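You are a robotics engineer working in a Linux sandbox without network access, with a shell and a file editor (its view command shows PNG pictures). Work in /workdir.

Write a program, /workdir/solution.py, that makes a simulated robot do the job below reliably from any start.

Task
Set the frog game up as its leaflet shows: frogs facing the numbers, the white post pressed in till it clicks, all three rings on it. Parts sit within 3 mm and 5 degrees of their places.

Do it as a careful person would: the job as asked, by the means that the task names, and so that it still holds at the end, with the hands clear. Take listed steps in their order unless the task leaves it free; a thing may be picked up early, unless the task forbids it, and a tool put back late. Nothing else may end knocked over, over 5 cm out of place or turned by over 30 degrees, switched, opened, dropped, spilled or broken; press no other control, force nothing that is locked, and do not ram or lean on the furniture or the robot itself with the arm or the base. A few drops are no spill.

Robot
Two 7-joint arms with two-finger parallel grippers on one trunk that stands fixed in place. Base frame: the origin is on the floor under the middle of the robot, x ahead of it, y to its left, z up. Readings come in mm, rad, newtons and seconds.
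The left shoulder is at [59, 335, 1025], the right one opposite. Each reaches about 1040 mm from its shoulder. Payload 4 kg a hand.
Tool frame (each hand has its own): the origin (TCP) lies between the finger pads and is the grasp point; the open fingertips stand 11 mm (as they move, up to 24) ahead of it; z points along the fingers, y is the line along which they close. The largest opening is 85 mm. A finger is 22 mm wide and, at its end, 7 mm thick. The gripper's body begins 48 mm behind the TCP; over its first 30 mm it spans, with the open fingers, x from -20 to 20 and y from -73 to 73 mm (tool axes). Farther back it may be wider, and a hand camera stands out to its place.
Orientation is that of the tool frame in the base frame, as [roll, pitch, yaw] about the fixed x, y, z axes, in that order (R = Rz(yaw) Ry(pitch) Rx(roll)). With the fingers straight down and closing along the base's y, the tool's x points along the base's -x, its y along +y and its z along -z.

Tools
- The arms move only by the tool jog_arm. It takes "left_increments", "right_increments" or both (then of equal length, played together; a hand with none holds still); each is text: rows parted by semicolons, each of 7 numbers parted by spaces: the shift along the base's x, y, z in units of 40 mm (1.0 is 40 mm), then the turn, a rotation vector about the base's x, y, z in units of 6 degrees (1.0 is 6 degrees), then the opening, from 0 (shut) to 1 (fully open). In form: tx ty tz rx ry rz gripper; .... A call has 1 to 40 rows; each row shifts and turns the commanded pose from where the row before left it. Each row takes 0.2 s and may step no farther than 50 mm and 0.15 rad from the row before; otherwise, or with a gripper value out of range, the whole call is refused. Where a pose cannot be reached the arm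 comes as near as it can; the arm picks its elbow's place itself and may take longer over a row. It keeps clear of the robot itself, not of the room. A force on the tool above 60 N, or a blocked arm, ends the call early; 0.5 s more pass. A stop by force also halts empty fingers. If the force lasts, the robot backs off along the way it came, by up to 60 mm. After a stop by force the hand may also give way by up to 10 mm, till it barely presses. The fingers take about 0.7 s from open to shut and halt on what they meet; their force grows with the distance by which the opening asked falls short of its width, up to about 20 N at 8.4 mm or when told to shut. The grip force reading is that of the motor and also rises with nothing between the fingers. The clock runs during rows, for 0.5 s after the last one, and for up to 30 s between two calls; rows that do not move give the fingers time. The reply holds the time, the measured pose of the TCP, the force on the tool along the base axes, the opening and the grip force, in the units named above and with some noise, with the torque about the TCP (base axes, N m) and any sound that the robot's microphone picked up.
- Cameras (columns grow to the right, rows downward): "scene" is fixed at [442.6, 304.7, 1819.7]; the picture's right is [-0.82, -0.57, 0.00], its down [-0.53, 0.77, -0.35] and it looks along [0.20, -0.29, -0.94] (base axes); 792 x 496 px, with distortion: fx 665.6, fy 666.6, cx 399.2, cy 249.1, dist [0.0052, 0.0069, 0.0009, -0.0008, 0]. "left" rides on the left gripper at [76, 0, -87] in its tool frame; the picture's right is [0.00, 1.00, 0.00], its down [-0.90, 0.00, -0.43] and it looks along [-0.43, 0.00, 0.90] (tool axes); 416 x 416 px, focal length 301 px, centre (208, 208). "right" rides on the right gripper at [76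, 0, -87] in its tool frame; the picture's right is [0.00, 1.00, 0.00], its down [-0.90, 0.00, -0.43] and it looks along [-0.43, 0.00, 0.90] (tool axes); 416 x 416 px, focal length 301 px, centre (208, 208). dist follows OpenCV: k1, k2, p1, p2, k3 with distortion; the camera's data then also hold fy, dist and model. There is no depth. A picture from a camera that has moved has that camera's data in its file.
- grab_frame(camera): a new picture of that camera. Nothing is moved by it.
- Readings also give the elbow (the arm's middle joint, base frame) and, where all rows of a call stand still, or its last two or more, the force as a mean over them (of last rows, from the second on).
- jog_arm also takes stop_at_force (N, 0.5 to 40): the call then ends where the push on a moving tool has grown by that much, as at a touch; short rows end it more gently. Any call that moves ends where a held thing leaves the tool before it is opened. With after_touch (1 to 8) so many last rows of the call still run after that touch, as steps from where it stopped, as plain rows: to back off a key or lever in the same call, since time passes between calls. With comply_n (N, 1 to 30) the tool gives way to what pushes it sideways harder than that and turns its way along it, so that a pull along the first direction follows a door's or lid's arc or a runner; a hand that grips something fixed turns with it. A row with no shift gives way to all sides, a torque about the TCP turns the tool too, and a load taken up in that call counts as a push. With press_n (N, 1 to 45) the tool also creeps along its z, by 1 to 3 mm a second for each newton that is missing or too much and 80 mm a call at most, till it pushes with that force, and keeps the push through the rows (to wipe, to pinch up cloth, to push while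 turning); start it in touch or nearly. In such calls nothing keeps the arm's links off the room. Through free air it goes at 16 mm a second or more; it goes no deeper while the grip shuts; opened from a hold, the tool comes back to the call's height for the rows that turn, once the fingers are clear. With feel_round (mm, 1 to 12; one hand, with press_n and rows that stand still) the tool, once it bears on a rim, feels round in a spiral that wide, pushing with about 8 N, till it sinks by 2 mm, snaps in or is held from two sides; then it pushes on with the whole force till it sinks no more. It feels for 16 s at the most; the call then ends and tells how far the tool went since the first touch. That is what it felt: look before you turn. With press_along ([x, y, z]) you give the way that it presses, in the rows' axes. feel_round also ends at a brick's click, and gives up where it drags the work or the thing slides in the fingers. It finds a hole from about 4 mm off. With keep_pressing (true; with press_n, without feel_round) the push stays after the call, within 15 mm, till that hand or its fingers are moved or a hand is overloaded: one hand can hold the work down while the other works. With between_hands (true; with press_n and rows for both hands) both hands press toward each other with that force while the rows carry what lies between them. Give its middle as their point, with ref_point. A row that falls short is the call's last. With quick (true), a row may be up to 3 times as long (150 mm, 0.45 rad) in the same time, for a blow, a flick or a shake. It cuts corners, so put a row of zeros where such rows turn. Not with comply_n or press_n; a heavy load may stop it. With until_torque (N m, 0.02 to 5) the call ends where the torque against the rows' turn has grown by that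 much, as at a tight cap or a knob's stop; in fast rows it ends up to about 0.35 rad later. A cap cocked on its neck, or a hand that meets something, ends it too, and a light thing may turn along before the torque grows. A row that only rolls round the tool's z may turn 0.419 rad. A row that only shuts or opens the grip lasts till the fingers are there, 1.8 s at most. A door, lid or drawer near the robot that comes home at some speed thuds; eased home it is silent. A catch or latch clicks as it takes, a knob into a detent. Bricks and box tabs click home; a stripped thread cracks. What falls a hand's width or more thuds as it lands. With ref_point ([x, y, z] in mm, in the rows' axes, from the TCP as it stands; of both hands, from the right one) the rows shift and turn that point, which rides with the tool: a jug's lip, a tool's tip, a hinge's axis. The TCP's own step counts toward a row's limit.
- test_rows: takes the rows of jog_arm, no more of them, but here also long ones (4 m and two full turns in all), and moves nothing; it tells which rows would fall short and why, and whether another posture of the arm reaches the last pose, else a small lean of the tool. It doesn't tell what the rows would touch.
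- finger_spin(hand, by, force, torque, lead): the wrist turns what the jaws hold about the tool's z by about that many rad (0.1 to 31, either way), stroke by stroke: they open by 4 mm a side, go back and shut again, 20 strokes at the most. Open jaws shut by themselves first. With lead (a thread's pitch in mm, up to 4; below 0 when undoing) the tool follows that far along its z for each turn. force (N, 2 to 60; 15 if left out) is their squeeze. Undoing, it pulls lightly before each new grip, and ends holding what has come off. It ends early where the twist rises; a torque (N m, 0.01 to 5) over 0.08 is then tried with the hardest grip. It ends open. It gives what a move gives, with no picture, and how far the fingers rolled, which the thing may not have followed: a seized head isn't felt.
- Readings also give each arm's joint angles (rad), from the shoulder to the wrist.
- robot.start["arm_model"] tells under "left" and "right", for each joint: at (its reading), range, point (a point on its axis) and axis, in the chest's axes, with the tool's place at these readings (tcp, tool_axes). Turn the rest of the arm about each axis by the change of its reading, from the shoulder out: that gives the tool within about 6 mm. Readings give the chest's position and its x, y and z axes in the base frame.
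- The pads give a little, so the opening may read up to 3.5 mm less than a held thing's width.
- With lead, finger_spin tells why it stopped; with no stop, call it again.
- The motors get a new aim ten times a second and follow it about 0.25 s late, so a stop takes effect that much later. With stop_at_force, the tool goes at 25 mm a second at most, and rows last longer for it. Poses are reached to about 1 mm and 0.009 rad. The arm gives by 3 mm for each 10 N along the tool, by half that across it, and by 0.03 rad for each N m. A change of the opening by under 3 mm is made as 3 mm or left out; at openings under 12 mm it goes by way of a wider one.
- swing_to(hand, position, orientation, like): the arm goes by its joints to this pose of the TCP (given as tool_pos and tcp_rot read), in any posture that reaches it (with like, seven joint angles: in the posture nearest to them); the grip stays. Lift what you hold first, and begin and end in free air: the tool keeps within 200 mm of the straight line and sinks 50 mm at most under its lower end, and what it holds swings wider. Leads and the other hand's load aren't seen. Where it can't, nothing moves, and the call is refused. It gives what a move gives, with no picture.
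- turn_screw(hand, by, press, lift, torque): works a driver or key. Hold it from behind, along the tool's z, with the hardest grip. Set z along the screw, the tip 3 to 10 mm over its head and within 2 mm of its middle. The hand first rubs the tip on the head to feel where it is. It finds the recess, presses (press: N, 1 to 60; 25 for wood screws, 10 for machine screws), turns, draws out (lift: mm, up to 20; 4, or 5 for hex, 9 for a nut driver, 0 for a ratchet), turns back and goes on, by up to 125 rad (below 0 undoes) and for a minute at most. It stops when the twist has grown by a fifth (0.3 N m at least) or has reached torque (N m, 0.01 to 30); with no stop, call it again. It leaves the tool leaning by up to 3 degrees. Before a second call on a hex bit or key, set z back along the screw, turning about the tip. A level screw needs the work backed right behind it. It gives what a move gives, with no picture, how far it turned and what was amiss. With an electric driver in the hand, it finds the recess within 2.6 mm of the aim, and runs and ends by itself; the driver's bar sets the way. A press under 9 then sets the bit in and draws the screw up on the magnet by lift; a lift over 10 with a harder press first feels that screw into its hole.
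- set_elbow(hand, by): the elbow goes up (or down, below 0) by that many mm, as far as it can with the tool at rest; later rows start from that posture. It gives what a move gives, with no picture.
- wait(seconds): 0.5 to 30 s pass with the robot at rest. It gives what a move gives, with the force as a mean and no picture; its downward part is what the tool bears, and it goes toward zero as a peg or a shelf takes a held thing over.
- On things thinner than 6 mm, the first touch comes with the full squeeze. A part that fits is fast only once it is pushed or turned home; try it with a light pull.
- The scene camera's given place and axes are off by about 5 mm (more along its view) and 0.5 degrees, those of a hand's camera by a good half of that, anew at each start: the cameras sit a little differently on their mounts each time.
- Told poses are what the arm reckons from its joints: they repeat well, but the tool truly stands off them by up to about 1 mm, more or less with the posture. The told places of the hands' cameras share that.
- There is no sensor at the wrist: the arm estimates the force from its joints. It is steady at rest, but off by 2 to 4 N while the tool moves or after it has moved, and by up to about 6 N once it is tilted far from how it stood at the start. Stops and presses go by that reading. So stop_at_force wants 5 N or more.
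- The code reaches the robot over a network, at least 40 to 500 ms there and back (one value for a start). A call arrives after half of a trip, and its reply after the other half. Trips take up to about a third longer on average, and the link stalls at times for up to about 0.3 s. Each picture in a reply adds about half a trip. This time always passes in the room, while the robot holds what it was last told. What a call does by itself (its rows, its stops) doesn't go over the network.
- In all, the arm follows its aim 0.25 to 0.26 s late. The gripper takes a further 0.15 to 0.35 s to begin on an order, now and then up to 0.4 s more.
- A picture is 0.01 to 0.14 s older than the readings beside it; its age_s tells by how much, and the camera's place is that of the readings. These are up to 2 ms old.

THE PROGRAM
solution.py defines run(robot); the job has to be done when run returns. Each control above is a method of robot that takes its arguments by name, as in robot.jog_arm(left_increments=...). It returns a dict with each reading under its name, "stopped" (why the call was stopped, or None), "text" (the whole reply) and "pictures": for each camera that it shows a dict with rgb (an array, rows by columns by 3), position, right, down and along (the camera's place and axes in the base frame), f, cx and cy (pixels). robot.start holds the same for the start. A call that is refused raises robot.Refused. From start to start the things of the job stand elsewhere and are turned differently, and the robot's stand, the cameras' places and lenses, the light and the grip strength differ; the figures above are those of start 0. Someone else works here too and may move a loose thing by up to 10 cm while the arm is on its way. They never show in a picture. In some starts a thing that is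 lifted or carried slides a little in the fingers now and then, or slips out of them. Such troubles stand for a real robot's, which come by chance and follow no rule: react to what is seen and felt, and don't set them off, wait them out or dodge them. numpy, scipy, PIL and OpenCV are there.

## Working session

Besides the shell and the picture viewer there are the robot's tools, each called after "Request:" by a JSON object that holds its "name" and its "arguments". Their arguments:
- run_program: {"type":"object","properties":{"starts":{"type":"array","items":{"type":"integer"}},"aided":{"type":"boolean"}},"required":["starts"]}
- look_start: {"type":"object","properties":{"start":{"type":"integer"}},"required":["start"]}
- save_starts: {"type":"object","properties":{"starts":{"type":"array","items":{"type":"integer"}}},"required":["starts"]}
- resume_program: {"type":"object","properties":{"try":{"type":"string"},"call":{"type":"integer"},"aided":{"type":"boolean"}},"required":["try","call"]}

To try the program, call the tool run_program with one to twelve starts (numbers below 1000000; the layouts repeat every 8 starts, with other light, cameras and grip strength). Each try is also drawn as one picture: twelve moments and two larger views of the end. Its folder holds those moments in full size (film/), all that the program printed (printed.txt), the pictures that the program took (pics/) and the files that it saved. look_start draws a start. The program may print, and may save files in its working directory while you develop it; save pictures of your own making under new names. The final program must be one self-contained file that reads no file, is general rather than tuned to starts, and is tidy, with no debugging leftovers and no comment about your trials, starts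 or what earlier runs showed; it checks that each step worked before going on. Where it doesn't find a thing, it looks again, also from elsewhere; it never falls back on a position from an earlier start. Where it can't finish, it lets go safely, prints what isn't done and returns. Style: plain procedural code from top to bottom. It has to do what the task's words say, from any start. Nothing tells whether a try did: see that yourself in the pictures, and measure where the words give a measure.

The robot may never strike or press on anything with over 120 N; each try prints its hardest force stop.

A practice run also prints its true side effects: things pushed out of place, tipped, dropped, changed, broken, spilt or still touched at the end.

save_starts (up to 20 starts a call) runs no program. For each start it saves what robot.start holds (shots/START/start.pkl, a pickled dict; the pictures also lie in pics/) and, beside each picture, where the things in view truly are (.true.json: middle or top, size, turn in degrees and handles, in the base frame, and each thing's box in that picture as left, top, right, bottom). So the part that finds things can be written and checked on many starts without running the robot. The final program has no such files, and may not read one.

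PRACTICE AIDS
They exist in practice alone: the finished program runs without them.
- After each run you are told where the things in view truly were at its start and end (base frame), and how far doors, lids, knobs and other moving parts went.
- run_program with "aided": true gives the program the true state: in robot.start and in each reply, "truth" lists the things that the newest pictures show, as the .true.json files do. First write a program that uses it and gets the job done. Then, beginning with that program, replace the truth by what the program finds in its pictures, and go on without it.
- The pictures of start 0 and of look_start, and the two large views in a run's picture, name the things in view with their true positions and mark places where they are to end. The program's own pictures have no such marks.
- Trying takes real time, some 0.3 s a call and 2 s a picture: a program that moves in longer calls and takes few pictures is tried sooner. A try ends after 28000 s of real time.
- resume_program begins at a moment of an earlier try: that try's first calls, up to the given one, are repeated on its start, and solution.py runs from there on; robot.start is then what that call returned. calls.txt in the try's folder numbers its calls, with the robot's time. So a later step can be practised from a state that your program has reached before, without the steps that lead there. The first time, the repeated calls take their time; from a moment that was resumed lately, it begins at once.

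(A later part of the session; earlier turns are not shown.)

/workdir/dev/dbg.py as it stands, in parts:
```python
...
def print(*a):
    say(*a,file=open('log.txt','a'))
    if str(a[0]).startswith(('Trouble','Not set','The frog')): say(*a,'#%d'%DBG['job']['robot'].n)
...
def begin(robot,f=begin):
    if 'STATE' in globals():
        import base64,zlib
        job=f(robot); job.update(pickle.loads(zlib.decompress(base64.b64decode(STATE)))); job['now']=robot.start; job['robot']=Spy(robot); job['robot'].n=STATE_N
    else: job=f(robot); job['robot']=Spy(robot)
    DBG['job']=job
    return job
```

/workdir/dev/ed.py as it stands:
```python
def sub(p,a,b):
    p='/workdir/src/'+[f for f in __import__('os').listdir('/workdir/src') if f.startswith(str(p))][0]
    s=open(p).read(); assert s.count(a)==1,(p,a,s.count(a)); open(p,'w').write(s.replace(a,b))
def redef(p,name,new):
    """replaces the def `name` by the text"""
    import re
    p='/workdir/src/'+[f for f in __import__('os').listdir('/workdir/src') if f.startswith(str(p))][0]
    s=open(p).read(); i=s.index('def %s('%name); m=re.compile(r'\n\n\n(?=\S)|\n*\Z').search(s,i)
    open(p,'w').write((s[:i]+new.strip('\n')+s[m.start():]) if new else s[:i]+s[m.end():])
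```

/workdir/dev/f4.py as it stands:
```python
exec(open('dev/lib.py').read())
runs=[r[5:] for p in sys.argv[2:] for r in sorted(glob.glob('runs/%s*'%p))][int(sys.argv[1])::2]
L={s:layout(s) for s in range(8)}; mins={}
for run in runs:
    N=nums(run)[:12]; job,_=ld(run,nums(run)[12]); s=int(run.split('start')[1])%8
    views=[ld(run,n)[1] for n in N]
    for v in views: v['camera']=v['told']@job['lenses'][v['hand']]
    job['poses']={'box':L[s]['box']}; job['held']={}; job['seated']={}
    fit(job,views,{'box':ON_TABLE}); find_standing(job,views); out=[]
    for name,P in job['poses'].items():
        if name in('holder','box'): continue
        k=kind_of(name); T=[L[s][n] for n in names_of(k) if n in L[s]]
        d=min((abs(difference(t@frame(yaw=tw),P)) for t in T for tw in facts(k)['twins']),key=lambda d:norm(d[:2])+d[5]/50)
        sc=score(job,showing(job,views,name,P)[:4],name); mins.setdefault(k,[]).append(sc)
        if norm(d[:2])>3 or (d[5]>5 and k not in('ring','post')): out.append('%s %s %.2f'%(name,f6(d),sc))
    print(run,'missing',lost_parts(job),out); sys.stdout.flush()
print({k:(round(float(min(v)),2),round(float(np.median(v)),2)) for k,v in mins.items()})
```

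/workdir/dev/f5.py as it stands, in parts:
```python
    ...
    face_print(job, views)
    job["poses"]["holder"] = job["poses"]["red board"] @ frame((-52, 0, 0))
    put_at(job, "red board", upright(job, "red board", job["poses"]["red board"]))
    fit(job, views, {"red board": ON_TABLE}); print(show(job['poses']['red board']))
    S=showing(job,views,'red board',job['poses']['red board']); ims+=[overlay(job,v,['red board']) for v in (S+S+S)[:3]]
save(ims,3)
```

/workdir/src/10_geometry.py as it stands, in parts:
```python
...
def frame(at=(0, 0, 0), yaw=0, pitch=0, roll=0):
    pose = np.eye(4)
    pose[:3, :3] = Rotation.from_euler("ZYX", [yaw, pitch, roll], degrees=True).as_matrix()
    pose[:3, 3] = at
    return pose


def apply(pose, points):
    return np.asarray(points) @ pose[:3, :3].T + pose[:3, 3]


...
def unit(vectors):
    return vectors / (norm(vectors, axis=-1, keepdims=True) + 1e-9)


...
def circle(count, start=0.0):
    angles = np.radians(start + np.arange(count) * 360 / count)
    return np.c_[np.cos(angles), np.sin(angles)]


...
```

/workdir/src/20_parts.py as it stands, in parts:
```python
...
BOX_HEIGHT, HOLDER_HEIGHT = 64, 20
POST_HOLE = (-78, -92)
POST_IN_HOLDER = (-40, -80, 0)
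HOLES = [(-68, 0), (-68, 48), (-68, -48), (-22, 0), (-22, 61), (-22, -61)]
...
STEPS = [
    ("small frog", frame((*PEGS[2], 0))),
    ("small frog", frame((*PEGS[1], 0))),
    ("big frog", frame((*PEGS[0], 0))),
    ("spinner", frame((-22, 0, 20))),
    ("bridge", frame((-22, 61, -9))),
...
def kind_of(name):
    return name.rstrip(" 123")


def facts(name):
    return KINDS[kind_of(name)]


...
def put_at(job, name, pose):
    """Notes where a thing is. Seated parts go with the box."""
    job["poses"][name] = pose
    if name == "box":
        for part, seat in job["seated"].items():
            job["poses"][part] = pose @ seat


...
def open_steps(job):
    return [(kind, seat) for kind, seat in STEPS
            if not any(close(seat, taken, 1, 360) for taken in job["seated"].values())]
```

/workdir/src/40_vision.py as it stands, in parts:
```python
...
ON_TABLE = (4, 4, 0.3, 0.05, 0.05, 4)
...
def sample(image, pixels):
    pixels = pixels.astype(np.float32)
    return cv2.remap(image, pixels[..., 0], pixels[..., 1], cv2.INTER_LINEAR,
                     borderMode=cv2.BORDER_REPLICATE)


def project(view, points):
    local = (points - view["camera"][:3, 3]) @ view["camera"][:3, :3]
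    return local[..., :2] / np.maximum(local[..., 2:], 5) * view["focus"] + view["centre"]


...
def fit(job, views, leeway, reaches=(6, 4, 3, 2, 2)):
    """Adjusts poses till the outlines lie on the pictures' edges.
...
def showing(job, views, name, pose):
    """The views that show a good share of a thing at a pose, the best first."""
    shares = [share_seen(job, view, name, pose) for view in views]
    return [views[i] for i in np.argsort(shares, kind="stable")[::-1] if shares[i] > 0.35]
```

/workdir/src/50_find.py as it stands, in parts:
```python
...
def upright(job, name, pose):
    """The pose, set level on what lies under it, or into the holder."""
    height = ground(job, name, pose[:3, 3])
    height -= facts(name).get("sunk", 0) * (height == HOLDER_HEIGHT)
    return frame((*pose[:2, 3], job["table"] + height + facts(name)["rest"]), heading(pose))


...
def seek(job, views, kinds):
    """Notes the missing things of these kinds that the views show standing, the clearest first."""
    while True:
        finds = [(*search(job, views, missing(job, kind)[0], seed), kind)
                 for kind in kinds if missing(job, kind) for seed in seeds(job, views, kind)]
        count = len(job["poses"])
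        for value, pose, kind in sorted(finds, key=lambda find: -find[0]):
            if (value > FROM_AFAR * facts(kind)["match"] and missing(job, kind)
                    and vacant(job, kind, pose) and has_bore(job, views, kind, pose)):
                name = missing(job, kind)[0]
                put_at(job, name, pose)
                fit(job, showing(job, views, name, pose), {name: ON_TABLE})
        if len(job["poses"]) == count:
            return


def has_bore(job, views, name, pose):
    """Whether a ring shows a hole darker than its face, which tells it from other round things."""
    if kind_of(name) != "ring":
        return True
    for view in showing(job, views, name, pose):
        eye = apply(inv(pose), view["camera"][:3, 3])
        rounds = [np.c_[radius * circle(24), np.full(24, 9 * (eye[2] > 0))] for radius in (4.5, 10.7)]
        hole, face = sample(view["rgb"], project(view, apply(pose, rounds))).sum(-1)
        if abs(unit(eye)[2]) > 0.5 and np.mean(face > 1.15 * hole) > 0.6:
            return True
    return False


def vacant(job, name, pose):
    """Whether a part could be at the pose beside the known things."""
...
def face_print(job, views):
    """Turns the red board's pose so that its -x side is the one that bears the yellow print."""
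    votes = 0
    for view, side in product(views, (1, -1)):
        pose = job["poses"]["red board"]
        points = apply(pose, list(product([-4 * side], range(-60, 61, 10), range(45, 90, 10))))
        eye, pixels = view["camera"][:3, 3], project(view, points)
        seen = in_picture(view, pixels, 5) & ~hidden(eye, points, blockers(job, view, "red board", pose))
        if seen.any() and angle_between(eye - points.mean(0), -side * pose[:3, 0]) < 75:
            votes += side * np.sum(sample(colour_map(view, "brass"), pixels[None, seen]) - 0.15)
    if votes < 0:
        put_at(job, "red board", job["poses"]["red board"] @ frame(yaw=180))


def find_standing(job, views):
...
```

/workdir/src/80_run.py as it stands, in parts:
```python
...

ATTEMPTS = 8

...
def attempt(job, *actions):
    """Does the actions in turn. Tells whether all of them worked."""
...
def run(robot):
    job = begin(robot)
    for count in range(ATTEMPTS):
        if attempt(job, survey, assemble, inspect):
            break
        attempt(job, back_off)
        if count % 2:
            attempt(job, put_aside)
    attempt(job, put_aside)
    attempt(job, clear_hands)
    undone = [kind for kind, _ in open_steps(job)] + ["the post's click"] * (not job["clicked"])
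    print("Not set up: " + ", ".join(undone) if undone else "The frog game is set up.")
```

View /workdir/v/a.png

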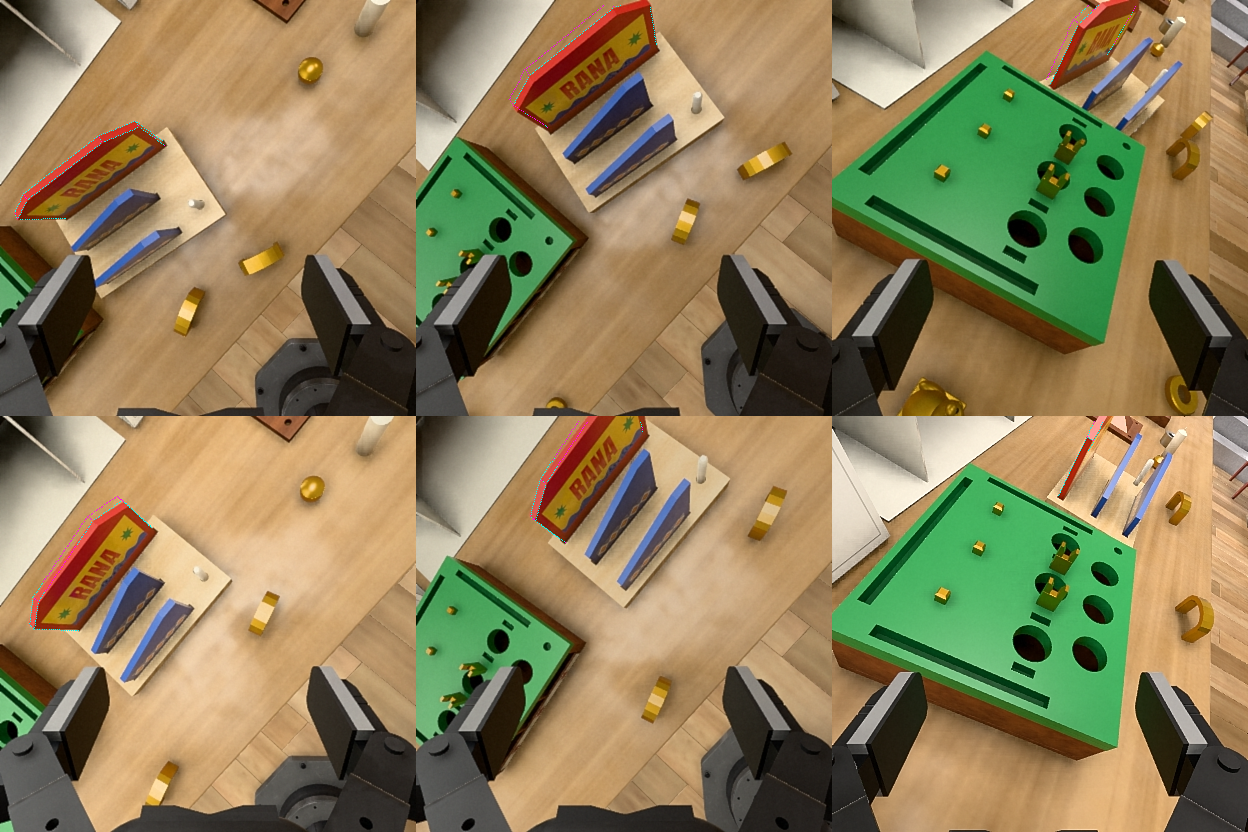

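```bash
cd /workdir && cat > /tmp/e.py <<'E'
exec(open('/workdir/dev/ed.py').read())
sub(50,'''    height -= facts(name).get("sunk", 0) * (height == HOLDER_HEIGHT)
''','''    if "sunk" in facts(name) and (height == HOLDER_HEIGHT or "holder" not in job["poses"]):
        height = HOLDER_HEIGHT - facts(name)["sunk"]
''')
sub(50,'''        put_at(job, "red board", job["poses"]["red board"] @ frame(yaw=180))
''','''        put_at(job, "red board", job["poses"]["red board"] @ frame(yaw=180))
    job["poses"].setdefault("holder", job["poses"]["red board"] @ frame(HOLDER_FROM_BOARD))
''')
sub(50,'''    """Turns the red board's pose so that its -x side is the one that bears the yellow print."""''','''    """Turns the red board's pose so that -x is the printed side, which also places the holder."""''')
sub(50,'''        job["poses"]["holder"] = job["poses"]["red board"] @ frame((-52, 0, 0))
        put_at(job, "red board", upright(job, "red board", job["poses"]["red board"]))
        fit(job, views, {"red board": ON_TABLE})
        job["poses"]["holder"] = job["poses"]["red board"] @ frame((-52, 0, -5))
''','')
sub(20,'POST_IN_HOLDER = (-40, -80, 0)','HOLDER_FROM_BOARD, POST_IN_HOLDER = (-52, 0, -5), (-40, -80, 0)')
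redef(50,'has_bore','''
def has_bore(job, views, name, pose):
    """Whether a ring shows a brass face about a darker hole, unlike other round things."""
    if kind_of(name) != "ring":
        return True
    for view in showing(job, views, name, pose):
        eye = apply(inv(pose), view["camera"][:3, 3])
        rounds = [np.c_[radius * circle(24), np.full(24, 9 * (eye[2] > 0))] for radius in (4.5, 10.7)]
        hole, face = sample(view["rgb"], project(view, apply(pose, rounds)))
        fitting = (face.sum(1) > 1.15 * hole.sum(1)) & (face[:, 0] > 0.95 * face[:, 1])
        if abs(unit(eye)[2]) > 0.5 and fitting.mean() > 0.6:
            return True
    return False
''')
E
python /tmp/e.py; python dev/f4.py 0 019_start1[68] 019_start21 021_start36 020_start23 021_start29 > /tmp/b0.txt & python dev/f4.py 1 019_start1[68] 019_start21 021_start36 020_start23 021_start29 > /tmp/b1.txt; wait; cat /tmp/b0.txt /tmp/b1.txt; grep -v ' fit \|odd\|off seat\|held' runs/021_start30/log.txt | sed -n '/slipped/,+12p' | cut -c1-200
```

```text
019_start16 missing [] []
019_start21 missing [] []
020_start23 missing [] []
{'red board': (0.71, 0.73), 'blue board': (0.63, 0.65), 'spinner': (0.46, 0.47), 'post': (0.41, 0.45), 'small frog': (0.65, 0.68), 'ring': (0.53, 0.62), 'big frog': (0.65, 0.68), 'bridge': (0.52, 0.55)}
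019_start18 missing [] []
021_start36 missing [] []
021_start29 missing [] []
{'red board': (0.72, 0.73), 'blue board': (0.66, 0.69), 'spinner': (0.47, 0.47), 'post': (0.43, 0.57), 'ring': (0.64, 0.7), 'big frog': (0.57, 0.71), 'small frog': (0.58, 0.62), 'bridge': (0.56, 0.58)}
Trouble: the spinner slipped out of the fingers.
  #158 identify spinner [630.  33. 819.] -> no 0.20
  #165 identify spinner [662. 185. 755.] -> (673.4 194.2 754.9 | 128.2 0.0 -0.0) tilt 0 score 0.49 
survey #165 box 693 -32 804 -8; red board 791 -358 745 -33; holder 748 -330 740 -33; blue board 1 758 -312 745 -33; blue board 2 714 -285 745 -33; post 670 -375 747 -21; ring 1 609 308 740 5; bridge 1
== spinner left cost 1.9 w56 lean 20>20  t 498.3 call 165
    #184 jog_a [('press', 12)] [-4.5, 2.8, 11.5] 56.1 
== bridge 1 right cost 0.4 w16 lean 20>20  t 563.2 call 191
    #211 jog_a [('press', 12)] [-3.5, -0.8, 10.1] 16.0 
Trouble: the bridge 1 did not go into its seat.
    #219 jog_a [('stop_', 8)] [-2.7, -0.2, -1.4] 16.0 stopped in row 17 (right hand): the force on the tool changed by as much as was asked; the commanded pose now lies on the row's line, as far along
    #220 jog_a [('press', 7)] [-3.4, -0.9, 4.6] 16.0 
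  #222 forget bridge 1 (651.4 181.5 742.7 | 120.1 -0.1 -0.5)
    #243 swing [('hand', 'left')] [-1.8, -1.1, -1.5] 85.3 
```

```bash
cd /workdir && cat > /tmp/e.py <<'E'
exec(open('/workdir/dev/ed.py').read())
sub(80,'ATTEMPTS = 8','TRIES_A_STEP = 6')
sub(80,'''    job = begin(robot)
    for count in range(ATTEMPTS):
        if attempt(job, survey, assemble, inspect):
            break
        attempt(job, back_off)
        if count % 2:
            attempt(job, put_aside)
    attempt(job, put_aside)
    attempt(job, clear_hands)
''','''    job, failures = begin(robot), [0] * (len(STEPS) + 1)
    while max(failures) < TRIES_A_STEP and not attempt(job, survey, assemble, inspect):
        left = len(open_steps(job))
        failures[left] += 1
        attempt(job, back_off)
        if failures[left] % 2 == 0:
            attempt(job, put_aside)
    attempt(job, put_aside)
    attempt(job, clear_hands)
''')
E
python /tmp/e.py; cat dev/h1.py; python dev/h1.py 019 | tail -30; python dev/h1.py 021 | tail -30; grep -h slipped runs/0{18,19,20,21}*/log.txt
```

```text
exec(open('dev/lib.py').read())
# in-hand changes per carry
for d in sorted(sum((glob.glob(f'runs/{r}*') for r in sys.argv[1:]),[])):
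    run=d.split('/')[1]; seq=[]; out=[]
    for n in nums(run+'/../'+run) if 0 else [int(f[-7:-4]) for f in sorted(glob.glob(d+'/v[0-9]*.pkl'))]:
        h,pic,j,_=pickle.load(open(d+'/v%03d.pkl'%n,'rb'))
        if j['held']:
            (hd_,(nm,ih)),=j['held'].items(); T=tool_pose(j,hd_)
            if not seq or seq[-1][0]!=nm or seq[-1][3]: seq.append([nm,[],n,False])
            if not seq[-1][1] or not np.allclose(seq[-1][1][-1][0],ih): seq[-1][1].append((ih,T))
        elif seq: seq[-1][3]=True
    for nm,L,n,_ in seq:
        if len(L)<2: continue
        a=L[0][1]@L[0][0]; b=L[0][1]@L[-1][0]; g=L[0][1][:3,3]; loc=apply(inv(a),g)
        dv=apply(b,loc)-g; ang=difference(a,b)[3:]
        if norm(dv)>2.6 or (norm(ang)>3 and nm!='spinner'): out.append('%s#%d d%s a%.0f'%(nm,n,np.round(dv).astype(int),norm(ang)))
    print(run,len(seq),' | '.join(out))
019_start16 13 bridge 1#165 d[-1 -1 -3] a2 | ring 3#356 d[ 2 -1  1] a5
019_start17 11 small frog 1#83 d[0 0 1] a4 | spinner#136 d[ -7  -2 -20] a4
019_start18 1 
019_start19 13 small frog 1#82 d[-1  0  1] a4 | red board#215 d[  0  -2 -14] a5 | blue board 1#243 d[-1  0 -7] a1
019_start20 13 big frog#111 d[ 0  0 -1] a3 | spinner#137 d[ 3 -1  1] a15 | bridge 2#164 d[0 2 1] a5 | ring 2#330 d[ 0 -1  0] a3 | ring 1#354 d[ 1 -1  1] a4 | ring 3#378 d[2 0 2] a3
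019_start21 6 spinner#136 d[-6 -1 -2] a25 | spinner#180 d[-18  -2 -17] a3 | big frog#250 d[ 2  0 -2] a5
019_start22 14 small frog 2#82 d[-1  0  1] a4 | spinner#135 d[2 0 1] a5 | ring 3#350 d[ 1 -1  3] a2 | ring 1#374 d[ 1 -2  2] a5
019_start23 14 spinner#135 d[ 3 -1  1] a12 | bridge 1#212 d[ 1 -1 -3] a2 | red board#265 d[ 1  0 -3] a1
019_start24 13 small frog 1#60 d[0 0 1] a3 | small frog 2#87 d[0 0 1] a4 | bridge 1#167 d[-1  0 -2] a4 | ring 3#334 d[ 1 -2  2] a4
019_start25 14 small frog 1#83 d[0 0 0] a3 | spinner#136 d[3 0 1] a13 | bridge 2#163 d[0 2 1] a4 | red board#218 d[ 0 -1 -7] a1 | ring 3#372 d[ 1 -1 -1] a5
019_start26 13 spinner#161 d[-3  1  1] a2
019_start27 13 spinner#139 d[-5  1  0] a12 | ring 3#360 d[ 1 -1  0] a3
021_start28 13 small frog 1#59 d[0 0 1] a3 | small frog 2#87 d[-1  0  0] a4 | bridge 2#168 d[0 1 2] a4
021_start29 13 
021_start30 15 small frog 2#83 d[1 0 1] a3 | bridge 1#202 d[ 2  4 -1] a6 | blue board 1#359 d[  1   0 -12] a1 | ring 3#442 d[ 2 -1  2] a4 | ring 1#466 d[ 1 -1  2] a1
021_start31 14 bridge 1#191 d[ 1  1 -2] a3
021_start32 13 small frog 2#87 d[-1  1  1] a4 | bridge 2#168 d[ 0  2 -2] a2 | blue board 2#275 d[  0  -1 -24] a2
021_start33 13 small frog 1#81 d[0 0 1] a5 | bridge 2#162 d[ 0  4 -1] a4
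021_start34 13 small frog 1#58 d[0 0 0] a4 | bridge 1#165 d[ 2  3 -7] a1
021_start35 13 small frog 1#85 d[0 0 1] a4
021_start36 16 small frog 2#84 d[-1 -1  0] a4 | bridge 2#165 d[ 1  4 -2] a4 | bridge 1#246 d[ 1  5 -1] a3
021_start37 13 bridge 1#165 d[ 1  6 -2] a7 | bridge 2#191 d[2 0 2] a2
021_start38 14 small frog 1#85 d[0 0 1] a3 | bridge 1#165 d[ 0  5 -1] a4
021_start39 14 bridge 2#164 d[ 2  3 -2] a1
Trouble: the small frog 1 slipped out of the fingers.
Trouble: the ring 2 slipped out of the fingers.
Trouble: the small frog 1 slipped out of the fingers.
Trouble: the bridge 1 slipped out of the fingers.
Trouble: the ring 3 slipped out of the fingers.
Trouble: the post slipped out of the fingers.
Trouble: the bridge 1 slipped out of the fingers.
Trouble: the ring 3 slipped out of the fingers.
Trouble: the small frog 1 slipped out of the fingers.
Trouble: the spinner slipped out of the fingers.
```

```bash
cd /workdir; ls; ls src dev bak runs | head -150; wc -l src/*.py
```

```text
bak
dev
pics
runs
shots
solution.py
src
start0
v
bak:
src_018
src_020
src_0630

dev:
b1.py
b2.py
base.py
boxfit.pkl
boxfit.py
boxfit2.pkl
col.py
dbg.py
e1.py
e10.py
e11.py
e2.py
e3.py
e4.py
e5.py
e6.py
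e7.py
e8.py
e9.py
ed.py
f1.py
f2.py
f3.py
f4.py
f5.py
frog.npy
h1.py
head.py
k1.py
k2.py
k3.py
k4.py
lay.py
lg.sh
lib.py
mess.py
mk.py
ov.py
p1.py
p2.py
p3.py
p4.py
p5.py
p6.py
p7.py
p8.py
rect.py
s1.py
s2.py
s3.py
sc.py
shapefit.py
sheet.py
t.py
t2.py
t3.py
t4.py
t5.py
t6.py

runs:
002_start1
003_start0
004_start0
005_start0
006_start0
007_start0
008_start8
009_start0
009_start1
009_start10
009_start12
009_start14
009_start2
009_start3
009_start4
009_start5
009_start6
009_start7
009_start9
010_start0
010_start1
010_start2
010_start3
010_start4
010_start5
010_start6
010_start7
011_start0
012_start0
013_start0
014_start0
015_start0
016_start0
017_start1
018_start2
018_start6
018_start7
019_start16
019_start17
019_start18
019_start19
019_start20
019_start21
019_start22
019_start23
019_start24
019_start25
019_start26
019_start27
020_start19
020_start23
020_start25
021_start28
021_start29
021_start30
021_start31
021_start32
021_start33
021_start34
021_start35
021_start36
021_start37
021_start38
021_start39

src:
00_head.py
10_geometry.py
20_parts.py
30_arms.py
40_vision.py
50_find.py
60_plan.py
70_handle.py
80_run.py
   17 src/00_head.py
  125 src/10_geometry.py
  196 src/20_parts.py
  278 src/30_arms.py
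  331 src/40_vision.py
  350 src/50_find.py
  244 src/60_plan.py
  200 src/70_handle.py
   95 src/80_run.py
 1836 total
```

```bash
cd /workdir; cat src/00_head.py src/10_geometry.py src/20_parts.py
```

```text
"""Sets up the frog game in the order of its leaflet.

Lengths are in mm, angles in degrees, and poses are 4 x 4 matrices in the robot's base frame.
All that is known about the scene is kept in the dict `job`. A step that has not worked raises
RuntimeError, upon which the hands are cleared and the step is begun anew.
"""

from functools import lru_cache
from itertools import product

import cv2
import numpy as np
from numpy.linalg import inv, norm
from scipy.ndimage import maximum_filter1d
from scipy.spatial import ConvexHull
from scipy.spatial.transform import Rotation

# ---------------------------------------------------------------- poses and solids

UP = np.array([0.0, 0.0, 1.0])


def frame(at=(0, 0, 0), yaw=0, pitch=0, roll=0):
    pose = np.eye(4)
    pose[:3, :3] = Rotation.from_euler("ZYX", [yaw, pitch, roll], degrees=True).as_matrix()
    pose[:3, 3] = at
    return pose


def apply(pose, points):
    return np.asarray(points) @ pose[:3, :3].T + pose[:3, 3]


def shifted(poses, by):
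    """One or several poses, moved along the base's axes."""
    moved = np.array(poses)
    moved[..., :3, 3] += by
    return moved


def raised(poses, height):
    return shifted(poses, UP * height)


def nudged(pose, change):
    """The pose after a shift and a turn (a rotation vector) in its own axes."""
    step = shifted(np.eye(4), change[:3])
    step[:3, :3] = Rotation.from_rotvec(change[3:], degrees=True).as_matrix()
    return pose @ step


def difference(first, second):
    """The shift and turn, in the first pose's axes, that lead to the second."""
    step = inv(first) @ second
    return np.r_[step[:3, 3], Rotation.from_matrix(step[:3, :3]).as_rotvec(degrees=True)]


def close(first, second, distance, angle):
    change = difference(first, second)
    return norm(change[:3]) <= distance and norm(change[3:]) <= angle


def heading(pose):
    return np.degrees(np.arctan2(pose[1, 0], pose[0, 0]))


def tilt_of(pose):
    return angle_between(pose[:3, 2], UP)


def bearing(azimuth, tilt):
    """The direction that leans by the tilt off the vertical, toward the azimuth."""
    return frame(yaw=azimuth, pitch=tilt)[:3, 2]


def unit(vectors):
    return vectors / (norm(vectors, axis=-1, keepdims=True) + 1e-9)


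def dot(first, second):
    return np.sum(first * second, axis=-1)


def angle_between(first, second):
    return np.degrees(np.arccos(np.clip(dot(unit(first), unit(second)), -1, 1)))


def ramp(value, none, full):
    return np.clip((value - none) / (full - none), 0, 1)


def circle(count, start=0.0):
    angles = np.radians(start + np.arange(count) * 360 / count)
    return np.c_[np.cos(angles), np.sin(angles)]


def solid(points):
    """A convex body: its corners and its face planes."""
    points = np.array(points, float)
    hull = ConvexHull(points)
    return points[hull.vertices], np.unique(hull.equations.round(5), axis=0)


def placed(pose, solids):
    back = inv(pose)
    return [(apply(pose, corners), planes @ back) for corners, planes in solids]


def block(xs, ys, zs):
    return solid(list(product(xs, ys, zs)))


def plate(profile, xs):
    """A (y, z) profile drawn out along x."""
    return solid([(x, y, z) for x in xs for y, z in profile])


def turned(profile, directions):
    """A (radius, z) profile turned about z."""
    return solid([(r * c, r * s, z) for r, z in profile for c, s in directions])


def egg(centre, radii, pitch=0):
    """An ellipsoid with fine corners for its outline and few planes for speed."""
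    fine, rough = (turned(circle(count, 90), circle(count))[0] for count in (24, 8))
    pose = frame(centre, pitch=pitch)
    return apply(pose, fine * radii), solid(apply(pose, rough * radii * 1.08))[1]


def skin(solids, step):
    """Points about a step apart all over the solids."""
    points = []
    for corners, _ in solids:
        triangles = corners[ConvexHull(corners).simplices]
        count = int(norm(triangles - np.roll(triangles, 1, axis=1), axis=-1).max() / step) + 1
        shares = [(i, j, count - i - j) for i in range(count + 1) for j in range(count + 1 - i)]
        spread = (np.array(shares) / count @ triangles).reshape(-1, 3)
        _, firsts = np.unique(np.round(spread / step), axis=0, return_index=True)
        points += [spread[firsts]] + ([corners] if len(corners) < 30 else [])
    return np.vstack(points)


# ---------------------------------------------------------------- the game's parts
# The box's frame lies in the middle of its top, x away from the numbers. A part's frame lies
# in the middle of its underside; the spinner's lies in the middle of its axle.

BOX_HEIGHT, HOLDER_HEIGHT = 64, 20
POST_HOLE = (-78, -92)
HOLDER_FROM_BOARD, POST_IN_HOLDER = (-52, 0, -5), (-40, -80, 0)
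HOLES = [(-68, 0), (-68, 48), (-68, -48), (-22, 0), (-22, 61), (-22, -61)]
PEGS = [(46, 0), (50, 58), (50, -58)]
SLOTS = [((90, 0), (4.25, 85.35))]
SLOTS += [((15, y), (60.3, 4.25)) for y in (100, -100)]
SLOTS += [((-22, y), (8.3, 3.3)) for y in (84.5, 37.5, -37.5, -84.5)]


def box_solids():
    solids = [block((-100, 100), (-110, 110), (-BOX_HEIGHT, 0))]
    solids += [block((x - 4, x + 4), (y - 4, y + 4), (0, 8.5)) for x, y in PEGS]
    return solids + [block((-30, -14), (y - 3, y + 3), (0, 28)) for y in (23, -23)]


def box_rims():
    """Points on the edges of the box's green top, and the directions off the green."""
    points, outward = [], []
    for centre, radius, count in [(hole, 15.3, 24) for hole in HOLES] + [(POST_HOLE, 5.1, 12)]:
        points += list(centre + radius * circle(count))
        outward += list(-circle(count))
    for centre, half, way in [(*slot, -1) for slot in SLOTS] + [((0, 0), (100, 110), 1)]:
        for normal in circle(4).round():
            along = normal[::-1] * half
            for share in np.linspace(-1, 1, int(norm(along) / 3) + 4)[1:-1]:
                points.append(centre + normal * half + share * along)
                outward.append(way * normal)
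    return np.pad(points, ((0, 0), (0, 1))), np.pad(outward, ((0, 0), (0, 1)))


def frog_solids(size):
    """A frog that faces -x, on its base."""
    eggs = [((4.2, 0, 18.4), (24.4, 18.4, 14.3), 29), ((-15.4, 0, 25), (14.3, 18.1, 5.9), -7),
            ((-10.5, 0, 40), (15.8, 18.2, 6.6), 37.5)]
    for side in (1, -1):
        eggs += [((10.5, 17.9 * side, 10.2), (14, 5.4, 7.8), 0),
                 ((-9.7, 10.4 * side, 47.7), (5.1, 5.1, 5.1), 0),
                 ((-14, 14.2 * side, 12.4), (4.2, 4.2, 12), 4),
                 ((-18.6, 14.3 * side, 1.4), (7.6, 5.8, 3), 0)]
    base = block((-26.3 * size, 26.3 * size), (-23 * size, 23 * size), (0, 11))
    return [base] + [egg(size * np.array(centre) + 11 * UP, size * np.array(radii), pitch)
                     for centre, radii, pitch in eggs]


def spinner_solids():
    """Two red discs, the paddles between them and the axle."""
    pieces = [(16, -17, -14), (16, 14, 17), (13, -14, 14), (2.3, -28, 28)]
    return placed(frame(roll=90), [turned([(radius, start), (radius, end)], circle(8, 22.5))
                                   for radius, start, end in pieces])


def bridge_solids():
    outer = [(26.5, 0), (26.5, 23.5), (24.7, 31.2), (18.6, 37.1), (10.2, 40.6), (0, 42.2)]
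    inner = [(20.5, 0), (20.5, 23), (19.5, 28.7), (14.6, 32.7), (7.9, 35.1), (0, 36)]
    return [plate(np.array(outer[i:i + 2] + inner[i:i + 2]) * (side, 1), (-8, 8))
            for i in range(5) for side in (1, -1)]


def ring_solids():
    profile = [(8, 0), (13.3, 0), (14.3, 1), (14.3, 8), (13.3, 9), (8, 9), (7, 8), (7, 1)]
    around = np.tile(circle(32), (2, 1))
    return [turned(profile, around[i:i + 5]) for i in range(0, 32, 4)]


RED_PROFILE = [(85, 0), (85, 98), (50, 118), (-50, 118), (-85, 98), (-85, 0)]
BLUE_PROFILE = [(60, 0), (60, 46), (-40, 92), (-60, 92), (-60, 0)]
POST_PROFILE = [(4.2, 0), (5, 1), (5, 54), (3.5, 56)]
ALL_ROUND = tuple(range(0, 360, 15))

# match:   the least score with which near pictures show the part
# rest:    how high its frame is when it stands; sunk: how deep it stands in the holder
# twins:   turns about z that leave it looking the same
# sides:   turns about z at which the fingers close on it when it stands, and its width there
# holds:   spots where the pads may lie, and how high these are over what it stands on
# across:  a second such turn and width, for when it has fallen over
# rights:  a tilt from which it settles on its base by itself
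# pivot:   by about how much it may turn between the pads
# faceted: whether the edges between its faces show in pictures
# entry:   how far it goes down from first meeting the box to its seat
KINDS = {
    "box": dict(
        solids=box_solids(), colour="green", count=1, match=0.5, rest=BOX_HEIGHT, twins=(0,)),
    "holder": dict(solids=[block((-68, 68), (-100, 100), (0, HOLDER_HEIGHT))]),
    "red board": dict(
        solids=[plate(RED_PROFILE, (-4, 4))], colour="red", count=1, match=0.55, rest=0, sunk=15,
        twins=(0,), sides=(90, 270), width=8, pivot=3, entry=11, faceted=True,
        holds=[((0, y, min(104, 130 - 0.6 * abs(y))), 60) for y in range(-60, 61, 15)]),
    "blue board": dict(
        solids=[plate(BLUE_PROFILE, (-4, 4))], colour="blue", count=2, match=0.55, rest=0, sunk=15,
        twins=(0,), sides=(90, 270), width=8, pivot=3, entry=11, faceted=True,
        holds=[((0, y, 58 - 0.46 * y), 30) for y in range(-30, 31, 15)]),
    "big frog": dict(
        solids=frog_solids(1), colour="brass", count=1, match=0.52, rest=0,
        twins=(0,), sides=(180, 0), width=46, across=(90, 52.6), rights=35, pivot=3, entry=9,
        holds=[((x, 0, 8), 8) for x in (1, -6, -13)]),
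    "small frog": dict(
        solids=frog_solids(0.65), colour="brass", count=2, match=0.52, rest=0,
        twins=(0,), sides=(180, 0), width=30, across=(90, 34.2), rights=35, pivot=3, entry=9,
        holds=[((x, 0, 7.5), 7.5) for x in (1, -4, -9)]),
    "spinner": dict(
        solids=spinner_solids(), colour="red", count=1, match=0.36, rest=14.8,
        twins=(0, 180), sides=(0, 180), width=56, across=(90, 29.6), pivot=0.01, entry=10,
        holds=[((0, 0, 0), 14)]),
    "bridge": dict(
        solids=bridge_solids(), colour="brass", count=2, match=0.46, rest=0,
        twins=(0, 180), sides=(90, 270), width=16, across=(0, 53), pivot=3, entry=10, faceted=True,
        holds=[((0, 0, 38), 24)]),
    "ring": dict(
        solids=ring_solids(), colour="brass", count=3, match=0.5, rest=0,
        twins=ALL_ROUND, sides=ALL_ROUND, width=28.6, pivot=0.6, entry=45,
        holds=[((0, 0, 4.5), 4.5)]),
    "post": dict(
        solids=[turned(POST_PROFILE, circle(24))], colour="white", count=1, match=0.34, rest=0,
        sunk=13, twins=ALL_ROUND, sides=ALL_ROUND, width=10, pivot=3, entry=11,
        holds=[((0, 0, 44), 26)]),
}
RIMS = box_rims()

# The leaflet's steps: each kind of part with its seat in the box's frame.
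STEPS = [
    ("small frog", frame((*PEGS[2], 0))),
    ("small frog", frame((*PEGS[1], 0))),
    ("big frog", frame((*PEGS[0], 0))),
    ("spinner", frame((-22, 0, 20))),
    ("bridge", frame((-22, 61, -9))),
    ("bridge", frame((-22, -61, -9))),
    ("red board", frame((90, 0, -11))),
    ("blue board", frame((15, 100, -11), 90)),
    ("blue board", frame((15, -100, -11), 90)),
    ("post", frame((*POST_HOLE, -10.5))),
    ("ring", frame((*POST_HOLE, 0))),
    ("ring", frame((*POST_HOLE, 9))),
    ("ring", frame((*POST_HOLE, 18))),
]


def kind_of(name):
    return name.rstrip(" 123")


def facts(name):
    return KINDS[kind_of(name)]


def names_of(kind):
    count = KINDS[kind]["count"]
    return [kind] if count == 1 else [f"{kind} {i + 1}" for i in range(count)]


@lru_cache(None)
def corners_of(name):
    return np.vstack([corners for corners, _ in facts(name)["solids"]])


@lru_cache(None)
def hull_of(name):
    return solid(corners_of(name))


def size_of(name):
    """The middle of a thing in its own frame, and its radius about that."""
    corners = corners_of(name)
    middle = (corners.min(0) + corners.max(0)) / 2
    return middle, norm(corners - middle, axis=1).max()


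def solids_of(job, names):
    return [body for name in names for body in placed(job["poses"][name], facts(name)["solids"])]


def put_at(job, name, pose):
    """Notes where a thing is. Seated parts go with the box."""
    job["poses"][name] = pose
    if name == "box":
        for part, seat in job["seated"].items():
            job["poses"][part] = pose @ seat


def forget(job, name):
    """Strikes a thing from the notes. Seated parts come back when the box is found again."""
    job["seated"].pop(name, None)
    job["last seen"][name] = job["poses"][name]
    for gone in [name, *job["seated"]] if name == "box" else [name]:
        del job["poses"][gone]


def open_steps(job):
    return [(kind, seat) for kind, seat in STEPS
            if not any(close(seat, taken, 1, 360) for taken in job["seated"].values())]
```

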